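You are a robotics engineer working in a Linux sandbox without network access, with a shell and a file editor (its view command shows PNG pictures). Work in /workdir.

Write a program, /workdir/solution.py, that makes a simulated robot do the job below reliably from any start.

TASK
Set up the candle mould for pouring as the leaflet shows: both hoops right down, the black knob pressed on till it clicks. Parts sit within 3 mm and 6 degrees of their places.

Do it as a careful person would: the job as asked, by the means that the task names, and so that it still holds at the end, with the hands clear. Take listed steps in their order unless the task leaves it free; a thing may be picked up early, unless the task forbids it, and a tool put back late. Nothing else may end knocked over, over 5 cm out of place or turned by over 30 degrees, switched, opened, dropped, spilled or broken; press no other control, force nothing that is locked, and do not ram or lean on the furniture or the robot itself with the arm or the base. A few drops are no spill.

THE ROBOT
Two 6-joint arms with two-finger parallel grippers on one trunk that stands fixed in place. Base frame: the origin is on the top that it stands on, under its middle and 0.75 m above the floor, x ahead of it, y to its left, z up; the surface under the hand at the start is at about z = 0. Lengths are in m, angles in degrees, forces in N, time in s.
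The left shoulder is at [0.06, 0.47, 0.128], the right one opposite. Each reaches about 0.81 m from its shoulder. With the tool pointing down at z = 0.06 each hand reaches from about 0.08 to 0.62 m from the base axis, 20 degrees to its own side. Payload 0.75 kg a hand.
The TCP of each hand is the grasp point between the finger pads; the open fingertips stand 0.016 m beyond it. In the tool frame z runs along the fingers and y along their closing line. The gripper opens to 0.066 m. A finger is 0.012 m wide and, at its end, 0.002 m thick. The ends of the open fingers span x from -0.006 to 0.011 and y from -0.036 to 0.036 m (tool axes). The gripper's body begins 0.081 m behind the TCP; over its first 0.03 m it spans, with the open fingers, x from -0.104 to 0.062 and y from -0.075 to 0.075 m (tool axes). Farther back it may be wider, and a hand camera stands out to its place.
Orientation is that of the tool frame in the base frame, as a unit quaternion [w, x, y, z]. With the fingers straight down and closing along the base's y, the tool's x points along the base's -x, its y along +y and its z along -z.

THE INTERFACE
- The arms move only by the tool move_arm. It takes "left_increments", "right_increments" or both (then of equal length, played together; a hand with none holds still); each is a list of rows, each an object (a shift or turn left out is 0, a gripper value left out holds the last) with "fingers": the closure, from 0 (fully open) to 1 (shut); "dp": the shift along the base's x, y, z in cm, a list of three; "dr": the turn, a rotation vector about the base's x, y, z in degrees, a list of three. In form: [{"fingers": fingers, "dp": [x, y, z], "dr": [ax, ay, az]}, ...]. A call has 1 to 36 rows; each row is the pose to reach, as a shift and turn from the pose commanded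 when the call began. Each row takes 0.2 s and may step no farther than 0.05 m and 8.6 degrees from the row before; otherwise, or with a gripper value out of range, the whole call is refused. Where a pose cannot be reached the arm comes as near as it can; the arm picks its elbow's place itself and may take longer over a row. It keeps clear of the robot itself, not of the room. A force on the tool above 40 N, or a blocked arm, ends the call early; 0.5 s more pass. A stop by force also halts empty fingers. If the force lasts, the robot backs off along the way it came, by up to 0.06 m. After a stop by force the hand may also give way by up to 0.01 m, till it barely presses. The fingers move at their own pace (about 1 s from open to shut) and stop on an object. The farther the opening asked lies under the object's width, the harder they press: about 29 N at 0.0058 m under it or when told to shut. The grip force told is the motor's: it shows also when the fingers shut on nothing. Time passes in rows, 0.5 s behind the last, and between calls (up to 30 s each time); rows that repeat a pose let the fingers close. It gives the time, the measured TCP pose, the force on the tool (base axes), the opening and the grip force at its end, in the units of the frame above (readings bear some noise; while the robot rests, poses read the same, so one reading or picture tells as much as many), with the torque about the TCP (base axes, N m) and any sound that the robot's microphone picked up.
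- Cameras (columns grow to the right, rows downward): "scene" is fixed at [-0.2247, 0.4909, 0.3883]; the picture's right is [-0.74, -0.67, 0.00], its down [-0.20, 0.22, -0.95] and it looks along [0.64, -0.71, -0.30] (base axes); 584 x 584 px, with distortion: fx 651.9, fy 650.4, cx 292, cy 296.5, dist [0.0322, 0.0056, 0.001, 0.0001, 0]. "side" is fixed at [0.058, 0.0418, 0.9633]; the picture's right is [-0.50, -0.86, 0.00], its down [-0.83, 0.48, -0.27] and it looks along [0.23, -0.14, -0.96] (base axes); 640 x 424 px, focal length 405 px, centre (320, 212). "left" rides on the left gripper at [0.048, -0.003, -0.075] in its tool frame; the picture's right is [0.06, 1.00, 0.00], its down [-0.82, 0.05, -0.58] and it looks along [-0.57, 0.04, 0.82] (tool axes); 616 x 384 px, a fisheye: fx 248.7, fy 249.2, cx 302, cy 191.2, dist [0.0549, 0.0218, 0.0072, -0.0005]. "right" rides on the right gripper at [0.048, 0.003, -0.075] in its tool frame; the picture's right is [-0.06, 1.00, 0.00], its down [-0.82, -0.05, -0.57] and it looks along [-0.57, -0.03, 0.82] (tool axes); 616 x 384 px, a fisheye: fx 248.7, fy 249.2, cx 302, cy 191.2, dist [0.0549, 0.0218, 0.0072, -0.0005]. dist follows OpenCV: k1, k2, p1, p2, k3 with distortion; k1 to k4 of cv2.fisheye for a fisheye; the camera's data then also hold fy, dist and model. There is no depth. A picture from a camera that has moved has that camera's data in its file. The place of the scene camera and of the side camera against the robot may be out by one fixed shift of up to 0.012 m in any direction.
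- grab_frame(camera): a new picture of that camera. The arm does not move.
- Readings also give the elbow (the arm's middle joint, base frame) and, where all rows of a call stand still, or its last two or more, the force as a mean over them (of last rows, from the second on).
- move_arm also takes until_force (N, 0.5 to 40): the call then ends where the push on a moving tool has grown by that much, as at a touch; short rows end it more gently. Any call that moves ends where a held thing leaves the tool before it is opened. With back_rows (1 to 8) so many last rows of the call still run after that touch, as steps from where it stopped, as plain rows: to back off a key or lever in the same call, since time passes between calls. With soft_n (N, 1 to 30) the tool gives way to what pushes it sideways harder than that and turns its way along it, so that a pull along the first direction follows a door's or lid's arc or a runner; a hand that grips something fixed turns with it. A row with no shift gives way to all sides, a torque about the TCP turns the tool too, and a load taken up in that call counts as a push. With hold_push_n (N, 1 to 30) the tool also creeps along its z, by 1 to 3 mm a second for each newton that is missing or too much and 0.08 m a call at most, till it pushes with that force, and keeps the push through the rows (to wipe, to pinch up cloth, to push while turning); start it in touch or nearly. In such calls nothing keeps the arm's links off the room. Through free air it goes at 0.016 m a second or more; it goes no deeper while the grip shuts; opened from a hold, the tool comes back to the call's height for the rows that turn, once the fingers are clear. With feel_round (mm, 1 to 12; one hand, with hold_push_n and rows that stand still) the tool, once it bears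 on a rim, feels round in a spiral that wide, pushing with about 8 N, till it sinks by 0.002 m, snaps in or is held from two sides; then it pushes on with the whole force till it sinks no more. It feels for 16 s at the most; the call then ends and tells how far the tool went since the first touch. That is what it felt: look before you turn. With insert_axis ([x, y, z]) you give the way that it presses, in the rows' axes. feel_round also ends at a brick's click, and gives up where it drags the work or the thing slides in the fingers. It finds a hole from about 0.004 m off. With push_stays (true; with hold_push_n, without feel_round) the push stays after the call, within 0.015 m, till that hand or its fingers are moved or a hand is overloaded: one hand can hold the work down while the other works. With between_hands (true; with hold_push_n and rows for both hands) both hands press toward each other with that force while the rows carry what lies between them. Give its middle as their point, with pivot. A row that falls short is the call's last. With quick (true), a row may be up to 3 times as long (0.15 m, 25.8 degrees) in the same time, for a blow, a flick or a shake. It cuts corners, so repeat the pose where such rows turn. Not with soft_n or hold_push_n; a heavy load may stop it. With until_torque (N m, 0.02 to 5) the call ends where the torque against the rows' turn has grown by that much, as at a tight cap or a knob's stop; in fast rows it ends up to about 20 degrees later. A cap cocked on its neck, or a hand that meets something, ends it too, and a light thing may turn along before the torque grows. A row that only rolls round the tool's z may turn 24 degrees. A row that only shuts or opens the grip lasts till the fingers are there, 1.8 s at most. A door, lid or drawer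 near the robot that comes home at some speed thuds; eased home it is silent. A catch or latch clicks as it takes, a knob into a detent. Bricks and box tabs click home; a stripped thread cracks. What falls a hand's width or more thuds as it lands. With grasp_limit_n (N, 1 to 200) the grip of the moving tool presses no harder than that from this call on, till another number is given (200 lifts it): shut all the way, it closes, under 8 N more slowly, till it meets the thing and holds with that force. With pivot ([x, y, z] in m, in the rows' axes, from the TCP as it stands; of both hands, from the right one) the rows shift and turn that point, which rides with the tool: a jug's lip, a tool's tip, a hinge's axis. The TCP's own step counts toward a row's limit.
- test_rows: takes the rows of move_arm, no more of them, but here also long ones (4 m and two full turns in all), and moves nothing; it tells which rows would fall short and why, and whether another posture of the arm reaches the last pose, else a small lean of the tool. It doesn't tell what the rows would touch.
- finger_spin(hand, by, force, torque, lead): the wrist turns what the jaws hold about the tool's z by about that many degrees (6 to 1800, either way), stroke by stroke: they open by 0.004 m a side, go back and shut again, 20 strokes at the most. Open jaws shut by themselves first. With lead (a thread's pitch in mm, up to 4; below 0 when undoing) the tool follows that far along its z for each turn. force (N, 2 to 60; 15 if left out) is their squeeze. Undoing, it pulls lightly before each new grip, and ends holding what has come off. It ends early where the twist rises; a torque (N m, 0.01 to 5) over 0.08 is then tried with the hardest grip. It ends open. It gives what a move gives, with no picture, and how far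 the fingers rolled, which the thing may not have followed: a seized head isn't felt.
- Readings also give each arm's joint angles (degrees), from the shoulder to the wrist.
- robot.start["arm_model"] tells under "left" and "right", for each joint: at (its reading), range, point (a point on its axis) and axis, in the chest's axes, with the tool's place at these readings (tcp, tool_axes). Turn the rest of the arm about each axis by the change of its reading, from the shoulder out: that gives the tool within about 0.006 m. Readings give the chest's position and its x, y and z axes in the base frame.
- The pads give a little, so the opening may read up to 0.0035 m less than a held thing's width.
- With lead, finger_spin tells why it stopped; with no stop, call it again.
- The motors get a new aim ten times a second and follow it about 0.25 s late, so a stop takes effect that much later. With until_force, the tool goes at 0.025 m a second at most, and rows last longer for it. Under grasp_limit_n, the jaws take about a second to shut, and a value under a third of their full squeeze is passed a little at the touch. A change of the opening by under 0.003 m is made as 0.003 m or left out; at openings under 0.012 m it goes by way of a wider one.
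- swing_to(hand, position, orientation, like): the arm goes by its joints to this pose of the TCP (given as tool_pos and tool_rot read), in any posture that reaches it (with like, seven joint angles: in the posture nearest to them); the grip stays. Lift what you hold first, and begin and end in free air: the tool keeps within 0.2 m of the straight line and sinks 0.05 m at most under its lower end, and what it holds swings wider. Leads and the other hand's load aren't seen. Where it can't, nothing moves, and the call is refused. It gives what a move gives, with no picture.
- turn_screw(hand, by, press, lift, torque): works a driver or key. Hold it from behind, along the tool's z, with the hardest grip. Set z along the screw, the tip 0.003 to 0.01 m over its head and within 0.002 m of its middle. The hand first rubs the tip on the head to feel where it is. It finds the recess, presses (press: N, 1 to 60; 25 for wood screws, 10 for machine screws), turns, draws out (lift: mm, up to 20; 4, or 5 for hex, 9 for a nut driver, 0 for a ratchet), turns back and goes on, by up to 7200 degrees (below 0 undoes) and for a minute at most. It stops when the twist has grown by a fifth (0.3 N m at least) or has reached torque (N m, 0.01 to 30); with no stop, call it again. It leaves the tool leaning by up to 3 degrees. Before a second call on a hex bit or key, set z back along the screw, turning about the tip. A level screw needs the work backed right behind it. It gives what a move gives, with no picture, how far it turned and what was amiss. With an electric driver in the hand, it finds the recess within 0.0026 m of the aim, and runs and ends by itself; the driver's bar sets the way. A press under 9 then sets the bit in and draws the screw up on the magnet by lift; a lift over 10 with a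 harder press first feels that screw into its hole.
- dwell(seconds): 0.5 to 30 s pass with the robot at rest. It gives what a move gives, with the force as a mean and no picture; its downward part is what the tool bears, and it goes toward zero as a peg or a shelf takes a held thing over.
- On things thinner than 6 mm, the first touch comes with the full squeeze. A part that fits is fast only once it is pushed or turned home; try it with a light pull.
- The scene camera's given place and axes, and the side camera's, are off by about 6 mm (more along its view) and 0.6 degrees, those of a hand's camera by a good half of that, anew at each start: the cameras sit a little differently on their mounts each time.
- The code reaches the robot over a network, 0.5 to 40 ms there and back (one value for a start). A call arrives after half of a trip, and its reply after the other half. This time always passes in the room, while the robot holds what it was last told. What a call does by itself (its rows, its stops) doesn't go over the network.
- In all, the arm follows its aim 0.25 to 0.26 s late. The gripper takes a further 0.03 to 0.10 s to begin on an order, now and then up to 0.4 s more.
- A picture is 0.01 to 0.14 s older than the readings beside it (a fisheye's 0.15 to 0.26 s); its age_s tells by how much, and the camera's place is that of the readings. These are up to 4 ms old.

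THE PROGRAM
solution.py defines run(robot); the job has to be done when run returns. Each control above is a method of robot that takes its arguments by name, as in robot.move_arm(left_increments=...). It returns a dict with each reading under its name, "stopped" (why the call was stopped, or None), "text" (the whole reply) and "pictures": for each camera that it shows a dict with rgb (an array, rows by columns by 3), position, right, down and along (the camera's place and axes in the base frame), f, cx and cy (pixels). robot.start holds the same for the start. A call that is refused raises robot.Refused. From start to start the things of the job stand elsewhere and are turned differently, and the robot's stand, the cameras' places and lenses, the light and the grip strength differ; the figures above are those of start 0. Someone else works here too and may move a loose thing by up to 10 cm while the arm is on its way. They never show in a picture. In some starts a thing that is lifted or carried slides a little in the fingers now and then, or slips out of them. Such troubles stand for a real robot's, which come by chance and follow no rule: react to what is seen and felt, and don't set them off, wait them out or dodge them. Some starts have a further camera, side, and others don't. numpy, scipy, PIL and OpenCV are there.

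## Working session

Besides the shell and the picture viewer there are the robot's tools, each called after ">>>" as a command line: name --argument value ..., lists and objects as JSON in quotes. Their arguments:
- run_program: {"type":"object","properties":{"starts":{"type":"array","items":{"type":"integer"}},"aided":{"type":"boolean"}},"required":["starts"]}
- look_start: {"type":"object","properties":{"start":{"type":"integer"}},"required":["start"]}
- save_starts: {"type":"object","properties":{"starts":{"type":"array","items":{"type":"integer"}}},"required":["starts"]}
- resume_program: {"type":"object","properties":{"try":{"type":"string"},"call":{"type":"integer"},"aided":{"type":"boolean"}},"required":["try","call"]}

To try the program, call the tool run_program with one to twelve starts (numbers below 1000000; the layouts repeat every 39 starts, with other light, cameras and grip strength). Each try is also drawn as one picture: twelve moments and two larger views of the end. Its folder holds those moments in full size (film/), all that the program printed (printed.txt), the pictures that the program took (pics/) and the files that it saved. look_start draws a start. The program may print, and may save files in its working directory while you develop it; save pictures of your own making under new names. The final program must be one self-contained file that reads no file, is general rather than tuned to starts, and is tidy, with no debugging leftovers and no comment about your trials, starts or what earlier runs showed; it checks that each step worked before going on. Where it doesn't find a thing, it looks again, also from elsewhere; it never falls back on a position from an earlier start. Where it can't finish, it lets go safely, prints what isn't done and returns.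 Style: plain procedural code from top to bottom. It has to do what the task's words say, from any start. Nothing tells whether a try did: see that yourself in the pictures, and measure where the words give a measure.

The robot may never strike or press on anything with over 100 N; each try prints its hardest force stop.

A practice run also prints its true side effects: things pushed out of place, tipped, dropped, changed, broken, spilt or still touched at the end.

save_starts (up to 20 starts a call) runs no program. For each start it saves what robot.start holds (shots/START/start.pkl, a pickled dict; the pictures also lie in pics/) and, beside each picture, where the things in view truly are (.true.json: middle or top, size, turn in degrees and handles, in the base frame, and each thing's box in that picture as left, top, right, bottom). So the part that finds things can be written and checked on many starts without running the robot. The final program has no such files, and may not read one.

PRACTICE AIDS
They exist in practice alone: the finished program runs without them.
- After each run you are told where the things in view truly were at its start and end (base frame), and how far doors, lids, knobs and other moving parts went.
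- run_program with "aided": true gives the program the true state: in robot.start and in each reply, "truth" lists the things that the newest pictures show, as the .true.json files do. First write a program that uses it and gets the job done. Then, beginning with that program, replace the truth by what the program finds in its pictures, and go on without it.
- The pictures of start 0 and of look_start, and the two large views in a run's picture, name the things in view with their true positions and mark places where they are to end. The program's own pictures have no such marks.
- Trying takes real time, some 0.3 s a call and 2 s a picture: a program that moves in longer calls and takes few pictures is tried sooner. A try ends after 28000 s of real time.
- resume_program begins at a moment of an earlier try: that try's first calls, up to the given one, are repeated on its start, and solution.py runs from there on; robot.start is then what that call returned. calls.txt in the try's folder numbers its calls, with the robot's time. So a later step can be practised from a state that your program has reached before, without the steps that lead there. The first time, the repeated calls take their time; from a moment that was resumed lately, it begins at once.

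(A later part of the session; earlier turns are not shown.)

>>> run_program --starts '[742,743,745,746,748,749,750,752,753,754,756,757]'

```text
start 742: the program ran to its end; ended at 562 s after 223 calls; force stops 0; side effects: none; picture: runs/061_start742/film.png
truly, at the start (base frame, m): wick pin middle [0.43, -0.009, 0.087], turned -45.0 degrees; mould half middle [0.286, 0.07, 0.059], turned -8.0 degrees; mould half middle [0.196, -0.203, 0.059], turned 141.0 degrees; large hoop middle [0.198, -0.299, 0.017], turned -140.0 degrees; small hoop middle [0.176, -0.39, 0.017], turned -95.0 degrees; pouring collar middle [0.436, -0.23, 0.023], turned -32.0 degrees; centring bar middle [0.436, -0.467, 0.016], turned -50.0 degrees; wick knob middle [0.407, 0.062, 0.02], turned -43.0 degrees; tea towel middle [0.372, 0.4, 0.003], its own corners [[0.486, 0.567, 0.001], [0.481, 0.565, 0.003], [0.482, 0.558, 0.004], [0.482, 0.554, 0.006]], 26% lying open; mould base middle [0.315, -0.215, 0.022], turned -90.0 degrees; mould kit board middle [0.335, -0.215, 0.011], turned -90.0 degrees; mould leaflet middle [0.62, -0.215, 0.133], turned -90.0 degrees; folded pink t-shirt middle [0.545, 0.549, 0.66], turned -91.0 degrees
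truly, at the end (base frame, m): wick pin middle [0.315, -0.215, 0.093], turned -59.0 degrees; mould half middle [0.315, -0.226, 0.075], turned -90.0 degrees; mould half middle [0.315, -0.203, 0.075], turned 90.0 degrees; large hoop middle [0.315, -0.214, 0.043], turned 175.0 degrees; small hoop middle [0.315, -0.215, 0.095], turned -80.0 degrees; pouring collar middle [0.315, -0.215, 0.127], turned -2.0 degrees; centring bar middle [0.315, -0.215, 0.148], turned 90.0 degrees; wick knob middle [0.315, -0.215, 0.168], turned -58.0 degrees; tea towel middle [0.372, 0.4, 0.003], its own corners [[0.486, 0.567, 0.001], [0.481, 0.565, 0.003], [0.482, 0.558, 0.004], [0.482, 0.554, 0.006]], 26% lying open; mould base middle [0.315, -0.215, 0.022], turned -90.0 degrees; mould kit board middle [0.335, -0.215, 0.011], turned -90.0 degrees
The mould is set up.

start 743: the program ran to its end; ended at 566 s after 240 calls; force stops 0; side effects: none; picture: runs/061_start743/film.png
truly, at the start (base frame, m): wick pin middle [0.342, -0.077, 0.087], turned -175.0 degrees; mould half middle [0.263, -0.062, 0.059], turned -158.0 degrees; mould half middle [0.235, 0.039, 0.059], turned 13.0 degrees; large hoop middle [0.285, -0.3, 0.017], turned -175.0 degrees; small hoop middle [0.266, -0.425, 0.017], turned -177.0 degrees; pouring collar middle [0.428, -0.269, 0.023], turned -151.0 degrees; centring bar middle [0.365, -0.483, 0.016], turned 36.0 degrees; wick knob middle [0.436, 0.116, 0.02], turned 73.0 degrees; tea towel middle [0.422, 0.45, 0.003], its own corners [[0.536, 0.617, 0.001], [0.531, 0.615, 0.003], [0.532, 0.608, 0.004], [0.532, 0.604, 0.006]], 26% lying open; mould base middle [0.365, -0.165, 0.022], turned -90.0 degrees; mould kit board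 middle [0.385, -0.165, 0.011], turned -90.0 degrees; mould leaflet middle [0.669, -0.182, 0.133], turned -91.0 degrees
truly, at the end (base frame, m): wick pin middle [0.365, -0.165, 0.093], turned -177.0 degrees; mould half middle [0.365, -0.177, 0.075], turned -89.0 degrees; mould half middle [0.365, -0.154, 0.075], turned 91.0 degrees; large hoop middle [0.365, -0.165, 0.043], turned 168.0 degrees; small hoop middle [0.365, -0.165, 0.095], turned -146.0 degrees; pouring collar middle [0.364, -0.165, 0.127], turned -60.0 degrees; centring bar middle [0.365, -0.165, 0.148], turned 90.0 degrees; wick knob middle [0.365, -0.165, 0.168], turned 28.0 degrees; tea towel middle [0.422, 0.45, 0.003], its own corners [[0.536, 0.617, 0.001], [0.531, 0.615, 0.003], [0.532, 0.608, 0.004], [0.532, 0.604, 0.006]], 26% lying open; mould base middle [0.365, -0.165, 0.022], turned -90.0 degrees; mould kit board middle [0.385, -0.165, 0.011], turned -90.0 degrees
The mould is set up.

start 745: the program ran to its end; ended at 605 s after 240 calls; force stops 0; side effects: none; picture: runs/061_start745/film.png
truly, at the start (base frame, m): wick pin middle [0.419, -0.256, 0.087], turned 161.0 degrees; mould half middle [0.246, 0.01, 0.059], turned 124.0 degrees; mould half middle [0.246, 0.159, 0.059], turned -64.0 degrees; large hoop middle [0.277, -0.217, 0.017], turned 93.0 degrees; small hoop middle [0.353, -0.376, 0.017], turned 144.0 degrees; pouring collar middle [0.503, -0.304, 0.023], turned 73.0 degrees; centring bar middle [0.459, -0.421, 0.016], turned -122.0 degrees; wick knob middle [0.396, 0.186, 0.02], turned 12.0 degrees; tea towel middle [0.422, 0.5, 0.003], its own corners [[0.536, 0.667, 0.001], [0.531, 0.665, 0.003], [0.532, 0.658, 0.004], [0.532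, 0.654, 0.006]], 26% lying open; mould base middle [0.365, -0.115, 0.022], turned -90.0 degrees; mould kit board middle [0.385, -0.115, 0.011], turned -90.0 degrees
truly, at the end (base frame, m): wick pin middle [0.365, -0.115, 0.093], turned 177.0 degrees; mould half middle [0.365, -0.104, 0.075], turned 90.0 degrees; mould half middle [0.365, -0.126, 0.075], turned -90.0 degrees; large hoop middle [0.365, -0.115, 0.043], turned 34.0 degrees; small hoop middle [0.365, -0.115, 0.095], turned 174.0 degrees; pouring collar middle [0.366, -0.115, 0.127], turned 118.0 degrees; centring bar middle [0.365, -0.115, 0.148], turned -90.0 degrees; wick knob middle [0.365, -0.115, 0.168], turned -33.0 degrees; tea towel middle [0.422, 0.5, 0.003], its own corners [[0.536, 0.667, 0.001], [0.531, 0.665, 0.003], [0.532, 0.658, 0.004], [0.532, 0.654, 0.006]], 26% lying open
The mould is set up.

start 746: the program ran to its end; ended at 639 s after 266 calls; force stops 0; side effects: none; picture: runs/061_start746/film.png
truly, at the start (base frame, m): wick pin middle [0.488, -0.029, 0.087], turned -169.0 degrees; mould half middle [0.277, 0.102, 0.059], turned 164.0 degrees; mould half middle [0.33, 0.063, 0.059], turned 96.0 degrees; large hoop middle [0.315, -0.245, 0.017], turned -90.0 degrees; small hoop middle [0.23, -0.316, 0.017], turned 3.0 degrees; pouring collar middle [0.513, -0.196, 0.023], turned -60.0 degrees; centring bar middle [0.493, -0.37, 0.016], turned 52.0 degrees; wick knob middle [0.385, 0.119, 0.02], turned 63.0 degrees; mould base middle [0.365, -0.115, 0.022], turned -90.0 degrees; mould kit board middle [0.385, -0.115, 0.011], turned -90.0 degrees; mould leaflet middle [0.67, -0.115, 0.133], turned -90.0 degrees
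truly, at the end (base frame, m): wick pin middle [0.365, -0.115, 0.093], turned -176.0 degrees; mould half middle [0.365, -0.126, 0.075], turned -89.0 degrees; mould half middle [0.365, -0.103, 0.075], turned 91.0 degrees; large hoop middle [0.365, -0.115, 0.043], turned -72.0 degrees; small hoop middle [0.366, -0.115, 0.095], turned 2.0 degrees; pouring collar middle [0.365, -0.115, 0.127], turned -96.0 degrees; centring bar middle [0.365, -0.115, 0.148], turned 90.0 degrees; wick knob middle [0.365, -0.115, 0.168], turned 18.0 degrees; tea towel middle [0.421, 0.5, 0.003], its own corners [[0.536, 0.667, 0.001], [0.531, 0.665, 0.003], [0.532, 0.659, 0.004], [0.532, 0.654, 0.006]], 26% lying open
large hoop: it isn't where it was
The mould is set up.

start 748: the program ran to its end; ended at 583 s after 231 calls; force stops 0; side effects: none; picture: runs/061_start748/film.png
truly, at the start (base frame, m): wick pin middle [0.487, 0.064, 0.087], turned 136.0 degrees; mould half middle [0.257, -0.131, 0.059], turned 175.0 degrees; mould half middle [0.224, 0.03, 0.059], turned 82.0 degrees; large hoop middle [0.303, -0.223, 0.017], turned 61.0 degrees; small hoop middle [0.243, -0.35, 0.017], turned -18.0 degrees; pouring collar middle [0.468, -0.222, 0.023], turned 100.0 degrees; centring bar middle [0.47, -0.398, 0.016], turned 124.0 degrees; wick knob middle [0.485, 0.149, 0.02], turned -12.0 degrees; mould base middle [0.365, -0.115, 0.022], turned -90.0 degrees; mould kit board middle [0.385, -0.115, 0.011], turned -90.0 degrees; mould leaflet middle [0.67, -0.115, 0.133], turned -90.0 degrees
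truly, at the end (base frame, m): wick pin middle [0.365, -0.115, 0.093], turned 30.0 degrees; mould half middle [0.365, -0.126, 0.075], turned -92.0 degrees; mould half middle [0.366, -0.103, 0.075], turned 88.0 degrees; large hoop middle [0.366, -0.115, 0.043], turned -166.0 degrees; small hoop middle [0.365, -0.115, 0.095], turned -2.0 degrees; pouring collar middle [0.365, -0.115, 0.127], turned 130.0 degrees; centring bar middle [0.365, -0.115, 0.148], turned -90.0 degrees; wick knob middle [0.365, -0.115, 0.168], turned -58.0 degrees; tea towel middle [0.421, 0.5, 0.003], its own corners [[0.536, 0.667, 0.001], [0.531, 0.665, 0.003], [0.532, 0.659, 0.004], [0.532, 0.654, 0.006]], 26% lying open
The mould is set up.

start 749: the program ran to its end; ended at 668 s after 276 calls; force stops 0; side effects: none; picture: runs/061_start749/film.png
truly, at the start (base frame, m): wick pin middle [0.498, 0.078, 0.087], turned 35.0 degrees; mould half middle [0.268, -0.091, 0.059], turned -31.0 degrees; mould half middle [0.343, 0.145, 0.059], turned -169.0 degrees; large hoop middle [0.239, -0.226, 0.017], turned -177.0 degrees; small hoop middle [0.223, -0.322, 0.017], turned -83.0 degrees; pouring collar middle [0.508, -0.055, 0.023], turned -27.0 degrees; centring bar middle [0.507, -0.375, 0.016], turned -115.0 degrees; wick knob middle [0.416, 0.209, 0.02], turned 41.0 degrees; mould base middle [0.365, -0.115, 0.022], turned -90.0 degrees; mould kit board middle [0.385, -0.115, 0.011], turned -90.0 degrees; ball finial middle [0.46, -0.16, 0.672], turned -90.0 degrees; pillar candle middle [0.46, -0.08, 0.695], turned -90.0 degrees; candle dish middle [0.46, -0.01, 0.666], turned -90.0 degrees; mould leaflet middle [0.67, -0.115, 0.133], turned -90.0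 degrees; lantern kit board middle [0.575, -0.115, 0.662], turned -90.0 degrees
truly, at the end (base frame, m): wick pin middle [0.366, -0.115, 0.093], turned 139.0 degrees; mould half middle [0.365, -0.126, 0.075], turned -89.0 degrees; mould half middle [0.365, -0.103, 0.075], turned 90.0 degrees; large hoop middle [0.365, -0.115, 0.043], turned 169.0 degrees; small hoop middle [0.365, -0.115, 0.095], turned -84.0 degrees; pouring collar middle [0.365, -0.115, 0.127], turned -27.0 degrees; centring bar middle [0.365, -0.115, 0.148], turned 90.0 degrees; wick knob middle [0.366, -0.115, 0.168], turned -4.0 degrees; tea towel middle [0.422, 0.5, 0.003], its own corners [[0.536, 0.667, 0.001], [0.531, 0.665, 0.003], [0.532, 0.658, 0.004], [0.532, 0.654, 0.006]], 26% lying open
large hoop: it isn't where it was
The mould is set up.

start 750: the program ran to its end; ended at 651 s after 271 calls; force stops 0; side effects: none; picture: runs/061_start750/film.png
truly, at the start (base frame, m): wick pin middle [0.474, -0.029, 0.087], turned 27.0 degrees; mould half middle [0.17, -0.085, 0.059], turned -40.0 degrees; mould half middle [0.21, 0.151, 0.059], turned -57.0 degrees; large hoop middle [0.186, -0.308, 0.017], turned 107.0 degrees; small hoop middle [0.298, -0.421, 0.017], turned -40.0 degrees; pouring collar middle [0.442, -0.266, 0.023], turned -56.0 degrees; centring bar middle [0.365, -0.34, 0.023], turned -90.0 degrees; wick knob middle [0.357, 0.128, 0.02], turned 83.0 degrees; mould base middle [0.315, -0.115, 0.022], turned -90.0 degrees; mould kit board middle [0.335, -0.115, 0.011], turned -90.0 degrees; thumb nut middle [0.465, -0.29, 0.667], turned -90.0 degrees; thumb nut middle [0.465, -0.235, 0.667], turned -90.0 degrees; thumb nut middle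 [0.465, -0.345, 0.667], turned -90.0 degrees; mould leaflet middle [0.62, -0.115, 0.133], turned -90.0 degrees; ball finial middle [0.41, -0.16, 0.672], turned -90.0 degrees; thumb nut middle [0.465, -0.4, 0.667], turned -90.0 degrees
truly, at the end (base frame, m): wick pin middle [0.315, -0.115, 0.093], turned 44.0 degrees; mould half middle [0.315, -0.126, 0.075], turned -90.0 degrees; mould half middle [0.315, -0.103, 0.075], turned 90.0 degrees; large hoop middle [0.315, -0.114, 0.043], turned 117.0 degrees; small hoop middle [0.315, -0.115, 0.095], turned 1.0 degrees; pouring collar middle [0.315, -0.114, 0.127], turned 4.0 degrees; centring bar middle [0.315, -0.116, 0.148], turned -90.0 degrees; wick knob middle [0.315, -0.115, 0.168], turned 38.0 degrees; tea towel middle [0.371, 0.5, 0.003], its own corners [[0.486, 0.667, 0.001], [0.481, 0.665, 0.003], [0.482, 0.659, 0.004], [0.482, 0.654, 0.006]], 26% lying open; mould base middle [0.315, -0.115, 0.022], turned -90.0 degrees
The mould is set up.

start 752: the program ran to its end; ended at 669 s after 270 calls; force stops 0; side effects: none; picture: runs/061_start752/film.png
truly, at the start (base frame, m): wick pin middle [0.397, 0.05, 0.087], turned -178.0 degrees; mould half middle [0.291, -0.01, 0.059], turned -176.0 degrees; mould half middle [0.238, 0.154, 0.059], turned -34.0 degrees; large hoop middle [0.302, -0.303, 0.017], turned 92.0 degrees; small hoop middle [0.293, -0.393, 0.017], turned 88.0 degrees; pouring collar middle [0.479, -0.105, 0.023], turned -24.0 degrees; centring bar middle [0.448, -0.398, 0.016], turned -32.0 degrees; wick knob middle [0.389, 0.172, 0.02], turned 163.0 degrees; tea towel middle [0.421, 0.5, 0.003], its own corners [[0.536, 0.667, 0.001], [0.531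, 0.665, 0.003], [0.532, 0.659, 0.004], [0.532, 0.654, 0.006]], 26% lying open; mould base middle [0.365, -0.115, 0.022], turned -90.0 degrees; mould kit board middle [0.385, -0.115, 0.011], turned -90.0 degrees
truly, at the end (base frame, m): wick pin middle [0.365, -0.115, 0.093], turned 173.0 degrees; mould half middle [0.365, -0.127, 0.075], turned -90.0 degrees; mould half middle [0.365, -0.104, 0.075], turned 89.0 degrees; large hoop middle [0.365, -0.115, 0.043], turned 90.0 degrees; small hoop middle [0.365, -0.115, 0.095], turned 116.0 degrees; pouring collar middle [0.365, -0.115, 0.127], turned -8.0 degrees; centring bar middle [0.365, -0.115, 0.148], turned 90.0 degrees; wick knob middle [0.365, -0.115, 0.168], turned 122.0 degrees; tea towel middle [0.421, 0.5, 0.003], its own corners [[0.536, 0.667, 0.001], [0.531, 0.665, 0.003], [0.532, 0.659, 0.004], [0.532, 0.654, 0.006]], 26% lying open
The mould is set up.

start 753: the program ran to its end; ended at 600 s after 246 calls; force stops 0; side effects: none; picture: runs/061_start753/film.png
truly, at the start (base frame, m): wick pin middle [0.481, -0.08, 0.087], turned 82.0 degrees; mould half middle [0.289, 0.131, 0.059], turned -128.0 degrees; mould half middle [0.217, -0.01, 0.059], turned -24.0 degrees; large hoop middle [0.313, -0.272, 0.017], turned -170.0 degrees; small hoop middle [0.222, -0.31, 0.017], turned -156.0 degrees; pouring collar middle [0.448, -0.29, 0.023], turned -84.0 degrees; centring bar middle [0.459, -0.395, 0.016], turned -117.0 degrees; wick knob middle [0.468, 0.194, 0.02], turned 98.0 degrees; tea towel middle [0.422, 0.5, 0.003], its own corners [[0.536, 0.667, 0.001], [0.531, 0.665, 0.003], [0.532, 0.658, 0.004], [0.532, 0.654, 0.006]], 26% lying open; mould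 base middle [0.365, -0.115, 0.022], turned -90.0 degrees; mould kit board middle [0.385, -0.115, 0.011], turned -90.0 degrees
truly, at the end (base frame, m): wick pin middle [0.365, -0.115, 0.093], turned 85.0 degrees; mould half middle [0.365, -0.103, 0.075], turned 90.0 degrees; mould half middle [0.365, -0.126, 0.075], turned -90.0 degrees; large hoop middle [0.366, -0.115, 0.043], turned 175.0 degrees; small hoop middle [0.365, -0.114, 0.095], turned -158.0 degrees; pouring collar middle [0.365, -0.115, 0.127], turned -72.0 degrees; centring bar middle [0.366, -0.115, 0.148], turned -90.0 degrees; wick knob middle [0.365, -0.115, 0.168], turned 53.0 degrees; tea towel middle [0.422, 0.5, 0.003], its own corners [[0.536, 0.667, 0.001], [0.531, 0.665, 0.003], [0.532, 0.658, 0.004], [0.532, 0.654, 0.006]], 26% lying open
The mould is set up.

start 754: the program ran to its end; ended at 589 s after 244 calls; force stops 0; side effects: none; picture: runs/061_start754/film.png
truly, at the start (base frame, m): wick pin middle [0.469, 0.062, 0.087], turned -19.0 degrees; mould half middle [0.233, -0.15, 0.059], turned 94.0 degrees; mould half middle [0.227, -0.083, 0.059], turned 172.0 degrees; large hoop middle [0.265, -0.219, 0.017], turned -70.0 degrees; small hoop middle [0.243, -0.337, 0.017], turned 145.0 degrees; pouring collar middle [0.477, -0.087, 0.023], turned 91.0 degrees; centring bar middle [0.416, -0.433, 0.016], turned 93.0 degrees; wick knob middle [0.371, 0.206, 0.02], turned 87.0 degrees; mould base middle [0.365, -0.115, 0.022], turned -90.0 degrees; mould kit board middle [0.385, -0.115, 0.011], turned -90.0 degrees; mould leaflet middle [0.67, -0.115, 0.133], turned -90.0 degrees
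truly, at the end (base frame, m): wick pin middle [0.365, -0.115, 0.093], turned -19.0 degrees; mould half middle [0.365, -0.103, 0.075], turned 90.0 degrees; mould half middle [0.365, -0.126, 0.075], turned -90.0 degrees; large hoop middle [0.365, -0.115, 0.043], turned -130.0 degrees; small hoop middle [0.364, -0.115, 0.095], turned 158.0 degrees; pouring collar middle [0.365, -0.115, 0.127], turned 104.0 degrees; centring bar middle [0.365, -0.115, 0.148], turned 90.0 degrees; wick knob middle [0.365, -0.115, 0.168], turned 42.0 degrees; tea towel middle [0.422, 0.5, 0.003], its own corners [[0.536, 0.667, 0.001], [0.531, 0.665, 0.003], [0.532, 0.658, 0.004], [0.532, 0.654, 0.006]], 26% lying open
collar: it isn't where it was
The mould is set up.

start 756: the program ran to its end; ended at 628 s after 255 calls; force stops 0; side effects: none; picture: runs/061_start756/film.png
truly, at the start (base frame, m): wick pin middle [0.403, -0.061, 0.087], turned 4.0 degrees; mould half middle [0.181, -0.081, 0.059], turned 165.0 degrees; mould half middle [0.299, 0.156, 0.059], turned -75.0 degrees; large hoop middle [0.224, -0.229, 0.017], turned -154.0 degrees; small hoop middle [0.291, -0.376, 0.017], turned 48.0 degrees; pouring collar middle [0.475, -0.149, 0.023], turned 83.0 degrees; centring bar middle [0.395, -0.381, 0.016], turned 29.0 degrees; wick knob middle [0.369, 0.167, 0.02], turned 98.0 degrees; mould base middle [0.315, -0.115, 0.022], turned -90.0 degrees; mould kit board middle [0.335, -0.115, 0.011], turned -90.0 degrees; mould leaflet middle [0.62, -0.115, 0.133], turned -90.0 degrees
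truly, at the end (base frame, m): wick pin middle [0.315, -0.115, 0.093], turned -2.0 degrees; mould half middle [0.315, -0.126, 0.075], turned -90.0 degrees; mould half middle [0.315, -0.103, 0.075], turned 90.0 degrees; large hoop middle [0.315, -0.114, 0.043], turned 145.0 degrees; small hoop middle [0.315, -0.115, 0.095], turned 79.0 degrees; pouring collar middle [0.315, -0.115, 0.127], turned 75.0 degrees; centring bar middle [0.315, -0.115, 0.148], turned 94.0 degrees; wick knob middle [0.315, -0.115, 0.168], turned 59.0 degrees; tea towel middle [0.372, 0.5, 0.003], its own corners [[0.486, 0.667, 0.001], [0.481, 0.665, 0.003], [0.482, 0.658, 0.004], [0.482, 0.654, 0.006]], 26% lying open; mould base middle [0.315, -0.115, 0.022], turned -90.0 degrees
collar: it isn't where it was
The mould is set up.

start 757: the program ran to its end; ended at 643 s after 254 calls; force stops 0; side effects: none; picture: runs/061_start757/film.png
truly, at the start (base frame, m): wick pin middle [0.387, -0.24, 0.087], turned -72.0 degrees; mould half middle [0.324, -0.247, 0.059], turned -78.0 degrees; mould half middle [0.27, 0.123, 0.059], turned -144.0 degrees; large hoop middle [0.219, -0.214, 0.017], turned -23.0 degrees; small hoop middle [0.237, -0.393, 0.017], turned -173.0 degrees; pouring collar middle [0.501, -0.247, 0.023], turned 116.0 degrees; centring bar middle [0.428, -0.367, 0.02], turned 145.0 degrees; wick knob middle [0.428, 0.143, 0.02], turned 14.0 degrees; tea towel middle [0.421, 0.5, 0.003], its own corners [[0.536, 0.667, 0.001], [0.531, 0.665, 0.003], [0.532, 0.659, 0.004], [0.532, 0.654, 0.006]], 26% lying open; mould base middle [0.365, -0.115, 0.022], turned -90.0 degrees; mould kit board middle [0.385, -0.115, 0.011], turned -90.0 degrees
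truly, at the end (base frame, m): wick pin middle [0.365, -0.115, 0.093], turned -41.0 degrees; mould half middle [0.365, -0.103, 0.075], turned 91.0 degrees; mould half middle [0.365, -0.126, 0.075], turned -91.0 degrees; large hoop middle [0.365, -0.115, 0.043], turned -22.0 degrees; small hoop middle [0.366, -0.115, 0.095], turned -143.0 degrees; pouring collar middle [0.365, -0.115, 0.127], turned 161.0 degrees; centring bar middle [0.365, -0.115, 0.148], turned -90.0 degrees; wick knob middle [0.365, -0.115, 0.168], turned 29.0 degrees; tea towel middle [0.421, 0.5, 0.003], its own corners [[0.536, 0.667, 0.001], [0.531, 0.665, 0.003], [0.532, 0.659, 0.004], [0.532, 0.654, 0.006]], 26% lying open
bar: it isn't where it was
The mould is set up.
```

>>> run_program --starts '[759,760,761,762,764,766,767,769,770,771,772,774]'

```text
start 759: the program ran to its end; ended at 730 s after 256 calls; force stops 0; side effects: none; picture: runs/062_start759/film.png
truly, at the start (base frame, m): wick pin middle [0.326, 0.064, 0.087], turned -171.0 degrees; mould half middle [0.187, 0.001, 0.059], turned 89.0 degrees; mould half middle [0.202, 0.122, 0.059], turned 29.0 degrees; large hoop middle [0.265, -0.245, 0.017], turned -90.0 degrees; small hoop middle [0.173, -0.266, 0.017], turned -138.0 degrees; pouring collar middle [0.454, 0.04, 0.023], turned -167.0 degrees; centring bar middle [0.376, -0.405, 0.016], turned 151.0 degrees; wick knob middle [0.32, 0.202, 0.02], turned -33.0 degrees; tea towel middle [0.371, 0.5, 0.003], its own corners [[0.486, 0.667, 0.001], [0.481, 0.665, 0.003], [0.482, 0.659, 0.004], [0.482, 0.654, 0.006]], 26% lying open; mould base middle [0.315, -0.115, 0.022], turned -90.0 degrees; ball finial middle [0.41, -0.16, 0.672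], turned -90.0 degrees; mould kit board middle [0.335, -0.115, 0.011], turned -90.0 degrees; pillar candle middle [0.41, -0.08, 0.695], turned -90.0 degrees; lantern kit board middle [0.525, -0.115, 0.662], turned -90.0 degrees
truly, at the end (base frame, m): wick pin middle [0.315, -0.115, 0.093], turned -173.0 degrees; mould half middle [0.32, -0.112, 0.083], turned 0.0 degrees; mould half middle [0.313, -0.129, 0.076], turned -100.0 degrees; large hoop middle [0.265, -0.245, 0.017], turned -90.0 degrees; small hoop middle [0.173, -0.266, 0.017], turned -138.0 degrees; pouring collar middle [0.454, 0.04, 0.023], turned -167.0 degrees; centring bar middle [0.376, -0.405, 0.016], turned 151.0 degrees; wick knob middle [0.32, 0.202, 0.02], turned -33.0 degrees; tea towel middle [0.371, 0.5, 0.003], its own corners [[0.486, 0.667, 0.001], [0.481, 0.665, 0.003], [0.482, 0.659, 0.004], [0.482, 0.654, 0.006]], 26% lying open
second half: the right arm was stopped: stopped in row 7 (right hand): the held thing left the tool; the commanded pose is now the measured one
second half: it isn't on the mould
second half: it isn't on the board; it may have fallen onto the mould
second half: it isn't on the mould
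second half: it isn't on the board; it may have fallen onto the mould
second half: the right arm was stopped: stopped in row 8 (right hand): the held thing left the tool; the commanded pose is now the measured one
second half: it isn't on the mould
second half: it is nowhere to be seen
Not done: second half, large hoop, small hoop, collar, bar, knob

start 760: the program ran to its end; ended at 623 s after 240 calls; force stops 0; side effects: none; picture: runs/062_start760/film.png
truly, at the start (base frame, m): wick pin middle [0.379, 0.014, 0.087], turned 1.0 degrees; mould half middle [0.334, 0.128, 0.059], turned 52.0 degrees; mould half middle [0.264, 0.033, 0.059], turned 1.0 degrees; large hoop middle [0.281, -0.245, 0.017], turned -113.0 degrees; small hoop middle [0.349, -0.347, 0.017], turned 21.0 degrees; pouring collar middle [0.489, -0.049, 0.023], turned -18.0 degrees; centring bar middle [0.425, -0.383, 0.016], turned 69.0 degrees; wick knob middle [0.393, 0.112, 0.02], turned 104.0 degrees; mould base middle [0.365, -0.115, 0.022], turned -90.0 degrees; mould kit board middle [0.385, -0.115, 0.011], turned -90.0 degrees; mould leaflet middle [0.67, -0.115, 0.133], turned -90.0 degrees
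truly, at the end (base frame, m): wick pin middle [0.365, -0.115, 0.093], turned -13.0 degrees; mould half middle [0.365, -0.126, 0.075], turned -89.0 degrees; mould half middle [0.365, -0.103, 0.075], turned 91.0 degrees; large hoop middle [0.365, -0.115, 0.043], turned -128.0 degrees; small hoop middle [0.366, -0.115, 0.095], turned 49.0 degrees; pouring collar middle [0.365, -0.114, 0.127], turned -33.0 degrees; centring bar middle [0.365, -0.114, 0.148], turned -90.0 degrees; wick knob middle [0.365, -0.115, 0.168], turned 44.0 degrees; tea towel middle [0.421, 0.5, 0.003], its own corners [[0.536, 0.667, 0.001], [0.531, 0.665, 0.003], [0.532, 0.659, 0.004], [0.532, 0.654, 0.006]], 26% lying open
The mould is set up.

start 761: the program ran to its end; ended at 619 s after 258 calls; force stops 0; side effects: none; picture: runs/062_start761/film.png
truly, at the start (base frame, m): wick pin middle [0.489, -0.216, 0.087], turned -119.0 degrees; mould half middle [0.227, 0.075, 0.059], turned -90.0 degrees; mould half middle [0.304, -0.01, 0.059], turned 122.0 degrees; large hoop middle [0.274, -0.241, 0.017], turned -117.0 degrees; small hoop middle [0.254, -0.374, 0.017], turned -36.0 degrees; pouring collar middle [0.487, -0.34, 0.023], turned -72.0 degrees; centring bar middle [0.437, -0.413, 0.016], turned -13.0 degrees; wick knob middle [0.361, 0.167, 0.02], turned -130.0 degrees; tea towel middle [0.422, 0.5, 0.003], its own corners [[0.536, 0.667, 0.001], [0.531, 0.665, 0.003], [0.532, 0.658, 0.004], [0.532, 0.654, 0.006]], 26% lying open; mould base middle [0.365, -0.115, 0.022], turned -90.0 degrees; mould kit board middle [0.385, -0.115, 0.011], turned -90.0 degrees
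truly, at the end (base frame, m): wick pin middle [0.365, -0.115, 0.093], turned -97.0 degrees; mould half middle [0.364, -0.103, 0.075], turned 91.0 degrees; mould half middle [0.364, -0.127, 0.075], turned -89.0 degrees; large hoop middle [0.365, -0.115, 0.043], turned -112.0 degrees; small hoop middle [0.364, -0.115, 0.095], turned -22.0 degrees; pouring collar middle [0.365, -0.115, 0.127], turned -43.0 degrees; centring bar middle [0.365, -0.115, 0.148], turned 88.0 degrees; wick knob middle [0.365, -0.115, 0.168], turned -153.0 degrees; tea towel middle [0.422, 0.5, 0.003], its own corners [[0.536, 0.667, 0.001], [0.531, 0.665, 0.003], [0.532, 0.658, 0.004], [0.532, 0.654, 0.006]], 26% lying open
The mould is set up.

start 762: the program ran to its end; ended at 606 s after 248 calls; force stops 0; side effects: none; picture: runs/062_start762/film.png
truly, at the start (base frame, m): wick pin middle [0.487, 0.025, 0.087], turned -35.0 degrees; mould half middle [0.224, -0.123, 0.059], turned -169.0 degrees; mould half middle [0.331, 0.165, 0.059], turned -107.0 degrees; large hoop middle [0.229, -0.237, 0.017], turned 154.0 degrees; small hoop middle [0.26, -0.363, 0.017], turned 131.0 degrees; pouring collar middle [0.468, -0.178, 0.023], turned 101.0 degrees; centring bar middle [0.466, -0.374, 0.016], turned -145.0 degrees; wick knob middle [0.453, 0.186, 0.02], turned -25.0 degrees; mould base middle [0.365, -0.115, 0.022], turned -90.0 degrees; mould kit board middle [0.385, -0.115, 0.011], turned -90.0 degrees; mould leaflet middle [0.67, -0.115, 0.133], turned -90.0 degrees; pillar candle middle [0.46, -0.08, 0.695], turned -90.0 degrees
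truly, at the end (base frame, m): wick pin middle [0.365, -0.115, 0.093], turned -34.0 degrees; mould half middle [0.365, -0.103, 0.075], turned 89.0 degrees; mould half middle [0.365, -0.127, 0.075], turned -91.0 degrees; large hoop middle [0.365, -0.115, 0.043], turned 139.0 degrees; small hoop middle [0.365, -0.115, 0.095], turned 146.0 degrees; pouring collar middle [0.365, -0.115, 0.127], turned 146.0 degrees; centring bar middle [0.365, -0.115, 0.148], turned -90.0 degrees; wick knob middle [0.365, -0.115, 0.168], turned -70.0 degrees; tea towel middle [0.422, 0.5, 0.003], its own corners [[0.536, 0.667, 0.001], [0.531, 0.665, 0.003], [0.532, 0.658, 0.004], [0.532, 0.654, 0.006]], 26% lying open
The mould is set up.

start 764: the program ran to its end; ended at 644 s after 268 calls; force stops 0; side effects: none; picture: runs/062_start764/film.png
truly, at the start (base frame, m): wick pin middle [0.471, -0.171, 0.087], turned -125.0 degrees; mould half middle [0.294, -0.006, 0.059], turned -122.0 degrees; mould half middle [0.25, 0.164, 0.059], turned -12.0 degrees; large hoop middle [0.289, -0.256, 0.017], turned -173.0 degrees; small hoop middle [0.315, -0.335, 0.017], turned -90.0 degrees; pouring collar middle [0.514, 0.047, 0.023], turned -93.0 degrees; centring bar middle [0.394, -0.41, 0.016], turned -48.0 degrees; wick knob middle [0.4, 0.167, 0.02], turned 47.0 degrees; tea towel middle [0.422, 0.5, 0.003], its own corners [[0.536, 0.667, 0.001], [0.531, 0.665, 0.003], [0.532, 0.658, 0.004], [0.532, 0.654, 0.006]], 26% lying open; mould base middle [0.365, -0.115, 0.022], turned -90.0 degrees; mould kit board middle [0.385, -0.115, 0.011], turned -90.0 degrees
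truly, at the end (base frame, m): wick pin middle [0.365, -0.115, 0.093], turned -65.0 degrees; mould half middle [0.365, -0.103, 0.075], turned 91.0 degrees; mould half middle [0.365, -0.126, 0.075], turned -89.0 degrees; large hoop middle [0.366, -0.115, 0.043], turned 170.0 degrees; small hoop middle [0.365, -0.115, 0.095], turned -75.0 degrees; pouring collar middle [0.365, -0.114, 0.127], turned -77.0 degrees; centring bar middle [0.365, -0.115, 0.148], turned 90.0 degrees; wick knob middle [0.365, -0.115, 0.168], turned 32.0 degrees; tea towel middle [0.422, 0.5, 0.003], its own corners [[0.536, 0.667, 0.001], [0.531, 0.665, 0.003], [0.532, 0.658, 0.004], [0.532, 0.654, 0.006]], 26% lying open
The mould is set up.

start 766: the program ran to its end; ended at 534 s after 230 calls; force stops 0; side effects: none; picture: runs/062_start766/film.png
truly, at the start (base frame, m): wick pin middle [0.343, -0.005, 0.087], turned -47.0 degrees; mould half middle [0.201, -0.11, 0.059], turned 64.0 degrees; mould half middle [0.204, -0.019, 0.059], turned -133.0 degrees; large hoop middle [0.203, -0.233, 0.017], turned -98.0 degrees; small hoop middle [0.221, -0.333, 0.017], turned -164.0 degrees; pouring collar middle [0.446, -0.138, 0.023], turned -112.0 degrees; centring bar middle [0.328, -0.349, 0.02], turned -149.0 degrees; wick knob middle [0.351, 0.176, 0.02], turned 123.0 degrees; tea towel middle [0.372, 0.5, 0.003], its own corners [[0.486, 0.667, 0.001], [0.481, 0.665, 0.003], [0.482, 0.658, 0.004], [0.482, 0.654, 0.006]], 26% lying open; mould base middle [0.315, -0.115, 0.022], turned -90.0 degrees; mould kit board middle [0.335, -0.115, 0.011], turned -90.0 degrees
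truly, at the end (base frame, m): wick pin middle [0.315, -0.115, 0.093], turned -47.0 degrees; mould half middle [0.316, -0.103, 0.075], turned 90.0 degrees; mould half middle [0.315, -0.127, 0.075], turned -90.0 degrees; large hoop middle [0.315, -0.115, 0.043], turned -99.0 degrees; small hoop middle [0.316, -0.115, 0.095], turned -149.0 degrees; pouring collar middle [0.315, -0.116, 0.127], turned -111.0 degrees; centring bar middle [0.315, -0.115, 0.148], turned -90.0 degrees; wick knob middle [0.315, -0.115, 0.168], turned 48.0 degrees; tea towel middle [0.372, 0.5, 0.003], its own corners [[0.486, 0.667, 0.001], [0.481, 0.665, 0.003], [0.482, 0.658, 0.004], [0.482, 0.654, 0.006]], 26% lying open
The mould is set up.

start 767: the program ran to its end; ended at 583 s after 235 calls; force stops 0; side effects: none; picture: runs/062_start767/film.png
truly, at the start (base frame, m): wick pin middle [0.516, 0.001, 0.087], turned -110.0 degrees; mould half middle [0.276, -0.022, 0.059], turned 122.0 degrees; mould half middle [0.271, 0.037, 0.059], turned -154.0 degrees; large hoop middle [0.225, -0.25, 0.017], turned 162.0 degrees; small hoop middle [0.235, -0.34, 0.017], turned 88.0 degrees; pouring collar middle [0.463, -0.26, 0.023], turned 66.0 degrees; centring bar middle [0.458, -0.358, 0.016], turned -40.0 degrees; wick knob middle [0.444, 0.189, 0.02], turned 149.0 degrees; mould base middle [0.365, -0.115, 0.022], turned -90.0 degrees; mould kit board middle [0.385, -0.115, 0.011], turned -90.0 degrees; mould leaflet middle [0.668, -0.148, 0.133], turned -90.0 degrees
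truly, at the end (base frame, m): wick pin middle [0.365, -0.115, 0.093], turned -116.0 degrees; mould half middle [0.365, -0.127, 0.075], turned -90.0 degrees; mould half middle [0.365, -0.104, 0.075], turned 90.0 degrees; large hoop middle [0.365, -0.115, 0.043], turned 146.0 degrees; small hoop middle [0.365, -0.115, 0.095], turned 90.0 degrees; pouring collar middle [0.365, -0.116, 0.127], turned 80.0 degrees; centring bar middle [0.365, -0.115, 0.148], turned 89.0 degrees; wick knob middle [0.365, -0.115, 0.168], turned 104.0 degrees; tea towel middle [0.422, 0.5, 0.003], its own corners [[0.536, 0.667, 0.001], [0.531, 0.665, 0.003], [0.532, 0.658, 0.004], [0.532, 0.654, 0.006]], 26% lying open
The mould is set up.

start 769: the program ran to its end; ended at 618 s after 255 calls; force stops 0; side effects: none; picture: runs/062_start769/film.png
truly, at the start (base frame, m): wick pin middle [0.528, -0.137, 0.087], turned 26.0 degrees; mould half middle [0.319, 0.175, 0.059], turned 136.0 degrees; mould half middle [0.215, 0.063, 0.059], turned -27.0 degrees; large hoop middle [0.248, -0.279, 0.017], turned 86.0 degrees; small hoop middle [0.273, -0.416, 0.017], turned -179.0 degrees; pouring collar middle [0.41, -0.229, 0.023], turned -54.0 degrees; centring bar middle [0.466, -0.415, 0.016], turned -150.0 degrees; wick knob middle [0.387, 0.11, 0.02], turned 32.0 degrees; mould base middle [0.365, -0.115, 0.022], turned -90.0 degrees; mould kit board middle [0.385, -0.115, 0.011], turned -90.0 degrees; mould leaflet middle [0.67, -0.115, 0.133], turned -90.0 degrees
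truly, at the end (base frame, m): wick pin middle [0.365, -0.115, 0.093], turned 38.0 degrees; mould half middle [0.365, -0.127, 0.075], turned -90.0 degrees; mould half middle [0.365, -0.103, 0.075], turned 90.0 degrees; large hoop middle [0.365, -0.114, 0.043], turned 85.0 degrees; small hoop middle [0.366, -0.115, 0.095], turned -155.0 degrees; pouring collar middle [0.365, -0.115, 0.127], turned -55.0 degrees; centring bar middle [0.365, -0.115, 0.148], turned -90.0 degrees; wick knob middle [0.365, -0.115, 0.168], turned -13.0 degrees; tea towel middle [0.421, 0.5, 0.003], its own corners [[0.536, 0.667, 0.001], [0.531, 0.665, 0.003], [0.532, 0.659, 0.004], [0.532, 0.654, 0.006]], 26% lying open
small hoop: it isn't where it was
The mould is set up.

start 770: the program ran to its end; ended at 618 s after 262 calls; force stops 0; side effects: none; picture: runs/062_start770/film.png
truly, at the start (base frame, m): wick pin middle [0.525, -0.093, 0.087], turned 57.0 degrees; mould half middle [0.229, -0.214, 0.059], turned -55.0 degrees; mould half middle [0.344, 0.185, 0.059], turned -48.0 degrees; large hoop middle [0.32, -0.266, 0.017], turned 11.0 degrees; small hoop middle [0.247, -0.348, 0.017], turned -146.0 degrees; pouring collar middle [0.527, 0.013, 0.023], turned 98.0 degrees; centring bar middle [0.447, -0.381, 0.016], turned 155.0 degrees; wick knob middle [0.488, 0.173, 0.02], turned -178.0 degrees; mould base middle [0.365, -0.115, 0.022], turned -90.0 degrees; mould kit board middle [0.385, -0.115, 0.011], turned -90.0 degrees; mould leaflet middle [0.67, -0.115, 0.133], turned -90.0 degrees
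truly, at the end (base frame, m): wick pin middle [0.365, -0.115, 0.093], turned 57.0 degrees; mould half middle [0.366, -0.103, 0.075], turned 90.0 degrees; mould half middle [0.366, -0.126, 0.075], turned -90.0 degrees; large hoop middle [0.366, -0.115, 0.043], turned 44.0 degrees; small hoop middle [0.366, -0.115, 0.095], turned -118.0 degrees; pouring collar middle [0.366, -0.115, 0.127], turned 98.0 degrees; centring bar middle [0.365, -0.115, 0.148], turned -90.0 degrees; wick knob middle [0.365, -0.115, 0.168], turned 122.0 degrees; tea towel middle [0.422, 0.5, 0.003], its own corners [[0.536, 0.667, 0.001], [0.531, 0.665, 0.003], [0.532, 0.658, 0.004], [0.532, 0.654, 0.006]], 26% lying open
small hoop: it isn't where it was
The mould is set up.

start 771: the program ran to its end; ended at 802 s after 307 calls; force stops 0; side effects: none; picture: runs/062_start771/film.png
truly, at the start (base frame, m): wick pin middle [0.362, 0.022, 0.087], turned -10.0 degrees; mould half middle [0.291, 0.063, 0.059], turned -54.0 degrees; mould half middle [0.225, 0.103, 0.059], turned -5.0 degrees; large hoop middle [0.272, -0.294, 0.017], turned 140.0 degrees; small hoop middle [0.277, -0.418, 0.017], turned -111.0 degrees; pouring collar middle [0.503, -0.226, 0.023], turned -124.0 degrees; centring bar middle [0.453, -0.425, 0.016], turned 52.0 degrees; wick knob middle [0.36, 0.133, 0.02], turned 144.0 degrees; tea towel middle [0.422, 0.5, 0.003], its own corners [[0.536, 0.667, 0.001], [0.531, 0.665, 0.003], [0.532, 0.658, 0.004], [0.532, 0.654, 0.006]], 26% lying open; mould base middle [0.365, -0.115, 0.022], turned -90.0 degrees; mould kit board middle [0.385, -0.115, 0.011], turned -90.0 degrees
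truly, at the end (base frame, m): wick pin middle [0.365, -0.115, 0.093], turned -11.0 degrees; mould half middle [0.365, -0.126, 0.075], turned -87.0 degrees; mould half middle [0.365, -0.103, 0.075], turned 91.0 degrees; large hoop middle [0.365, -0.115, 0.043], turned 138.0 degrees; small hoop middle [0.365, -0.115, 0.095], turned -79.0 degrees; pouring collar middle [0.365, -0.115, 0.127], turned -78.0 degrees; centring bar middle [0.365, -0.115, 0.148], turned 90.0 degrees; wick knob middle [0.365, -0.115, 0.168], turned 54.0 degrees; tea towel middle [0.422, 0.5, 0.003], its own corners [[0.536, 0.667, 0.001], [0.531, 0.665, 0.003], [0.532, 0.658, 0.004], [0.532, 0.654, 0.006]], 26% lying open
second half: the left arm was stopped: stopped in row 7 (left hand): the held thing left the tool; the commanded pose is now the measured one
second half: it lies the other way round
The mould is set up.

start 772: the program ran to its end; ended at 742 s after 294 calls; force stops 0; side effects: none; picture: runs/062_start772/film.png
truly, at the start (base frame, m): wick pin middle [0.291, 0.023, 0.087], turned 87.0 degrees; mould half middle [0.189, -0.029, 0.059], turned 111.0 degrees; mould half middle [0.2, -0.131, 0.059], turned -81.0 degrees; large hoop middle [0.181, -0.218, 0.017], turned 76.0 degrees; small hoop middle [0.191, -0.366, 0.017], turned 157.0 degrees; pouring collar middle [0.44, -0.147, 0.023], turned -110.0 degrees; centring bar middle [0.353, -0.443, 0.016], turned 93.0 degrees; wick knob middle [0.319, 0.144, 0.02], turned 29.0 degrees; mould base middle [0.315, -0.165, 0.022], turned -90.0 degrees; mould kit board middle [0.335, -0.165, 0.011], turned -90.0 degrees; mould leaflet middle [0.62, -0.165, 0.133], turned -90.0 degrees
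truly, at the end (base frame, m): wick pin middle [0.315, -0.164, 0.093], turned 87.0 degrees; mould half middle [0.315, -0.153, 0.075], turned 92.0 degrees; mould half middle [0.316, -0.176, 0.075], turned -88.0 degrees; large hoop middle [0.315, -0.164, 0.043], turned 33.0 degrees; small hoop middle [0.315, -0.164, 0.095], turned 141.0 degrees; pouring collar middle [0.315, -0.165, 0.127], turned -110.0 degrees; centring bar middle [0.316, -0.164, 0.148], turned -90.0 degrees; wick knob middle [0.315, -0.164, 0.168], turned -16.0 degrees; tea towel middle [0.372, 0.45, 0.003], its own corners [[0.486, 0.617, 0.001], [0.481, 0.615, 0.003], [0.482, 0.609, 0.004], [0.482, 0.604, 0.006]], 26% lying open; mould base middle [0.315, -0.165, 0.022], turned -90.0 degrees; mould kit board middle [0.335, -0.165, 0.011], turned -90.0 degrees
first half: the fingers missed it
first half: it isn't on the board; it may have fallen onto the mould
bar: it isn't where it was
The mould is set up.

start 774: the program ran to its end; ended at 576 s after 239 calls; force stops 0; side effects: none; picture: runs/062_start774/film.png
truly, at the start (base frame, m): wick pin middle [0.483, -0.155, 0.087], turned 139.0 degrees; mould half middle [0.232, 0.012, 0.059], turned -144.0 degrees; mould half middle [0.299, 0.028, 0.059], turned 18.0 degrees; large hoop middle [0.256, -0.248, 0.017], turned -160.0 degrees; small hoop middle [0.247, -0.396, 0.017], turned 160.0 degrees; pouring collar middle [0.514, -0.249, 0.023], turned -84.0 degrees; centring bar middle [0.374, -0.445, 0.016], turned -137.0 degrees; wick knob middle [0.468, 0.122, 0.02], turned -114.0 degrees; tea towel middle [0.422, 0.45, 0.003], its own corners [[0.536, 0.617, 0.001], [0.531, 0.615, 0.003], [0.532, 0.608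, 0.004], [0.532, 0.604, 0.006]], 26% lying open; mould base middle [0.365, -0.165, 0.022], turned -90.0 degrees; mould kit board middle [0.385, -0.165, 0.011], turned -90.0 degrees; ball finial middle [0.46, -0.21, 0.672], turned -90.0 degrees
truly, at the end (base frame, m): wick pin middle [0.365, -0.165, 0.093], turned 141.0 degrees; mould half middle [0.365, -0.177, 0.075], turned -89.0 degrees; mould half middle [0.365, -0.153, 0.075], turned 90.0 degrees; large hoop middle [0.365, -0.165, 0.043], turned -84.0 degrees; small hoop middle [0.366, -0.165, 0.095], turned 177.0 degrees; pouring collar middle [0.365, -0.165, 0.127], turned -114.0 degrees; centring bar middle [0.365, -0.165, 0.148], turned -90.0 degrees; wick knob middle [0.365, -0.165, 0.168], turned -174.0 degrees; tea towel middle [0.422, 0.45, 0.003], its own corners [[0.536, 0.617, 0.001], [0.531, 0.615, 0.003], [0.532, 0.608, 0.004], [0.532, 0.604, 0.006]], 26% lying open; mould base middle [0.365, -0.165, 0.022], turned -90.0 degrees; mould kit board middle [0.385, -0.165, 0.011], turned -90.0 degrees
The mould is set up.
```

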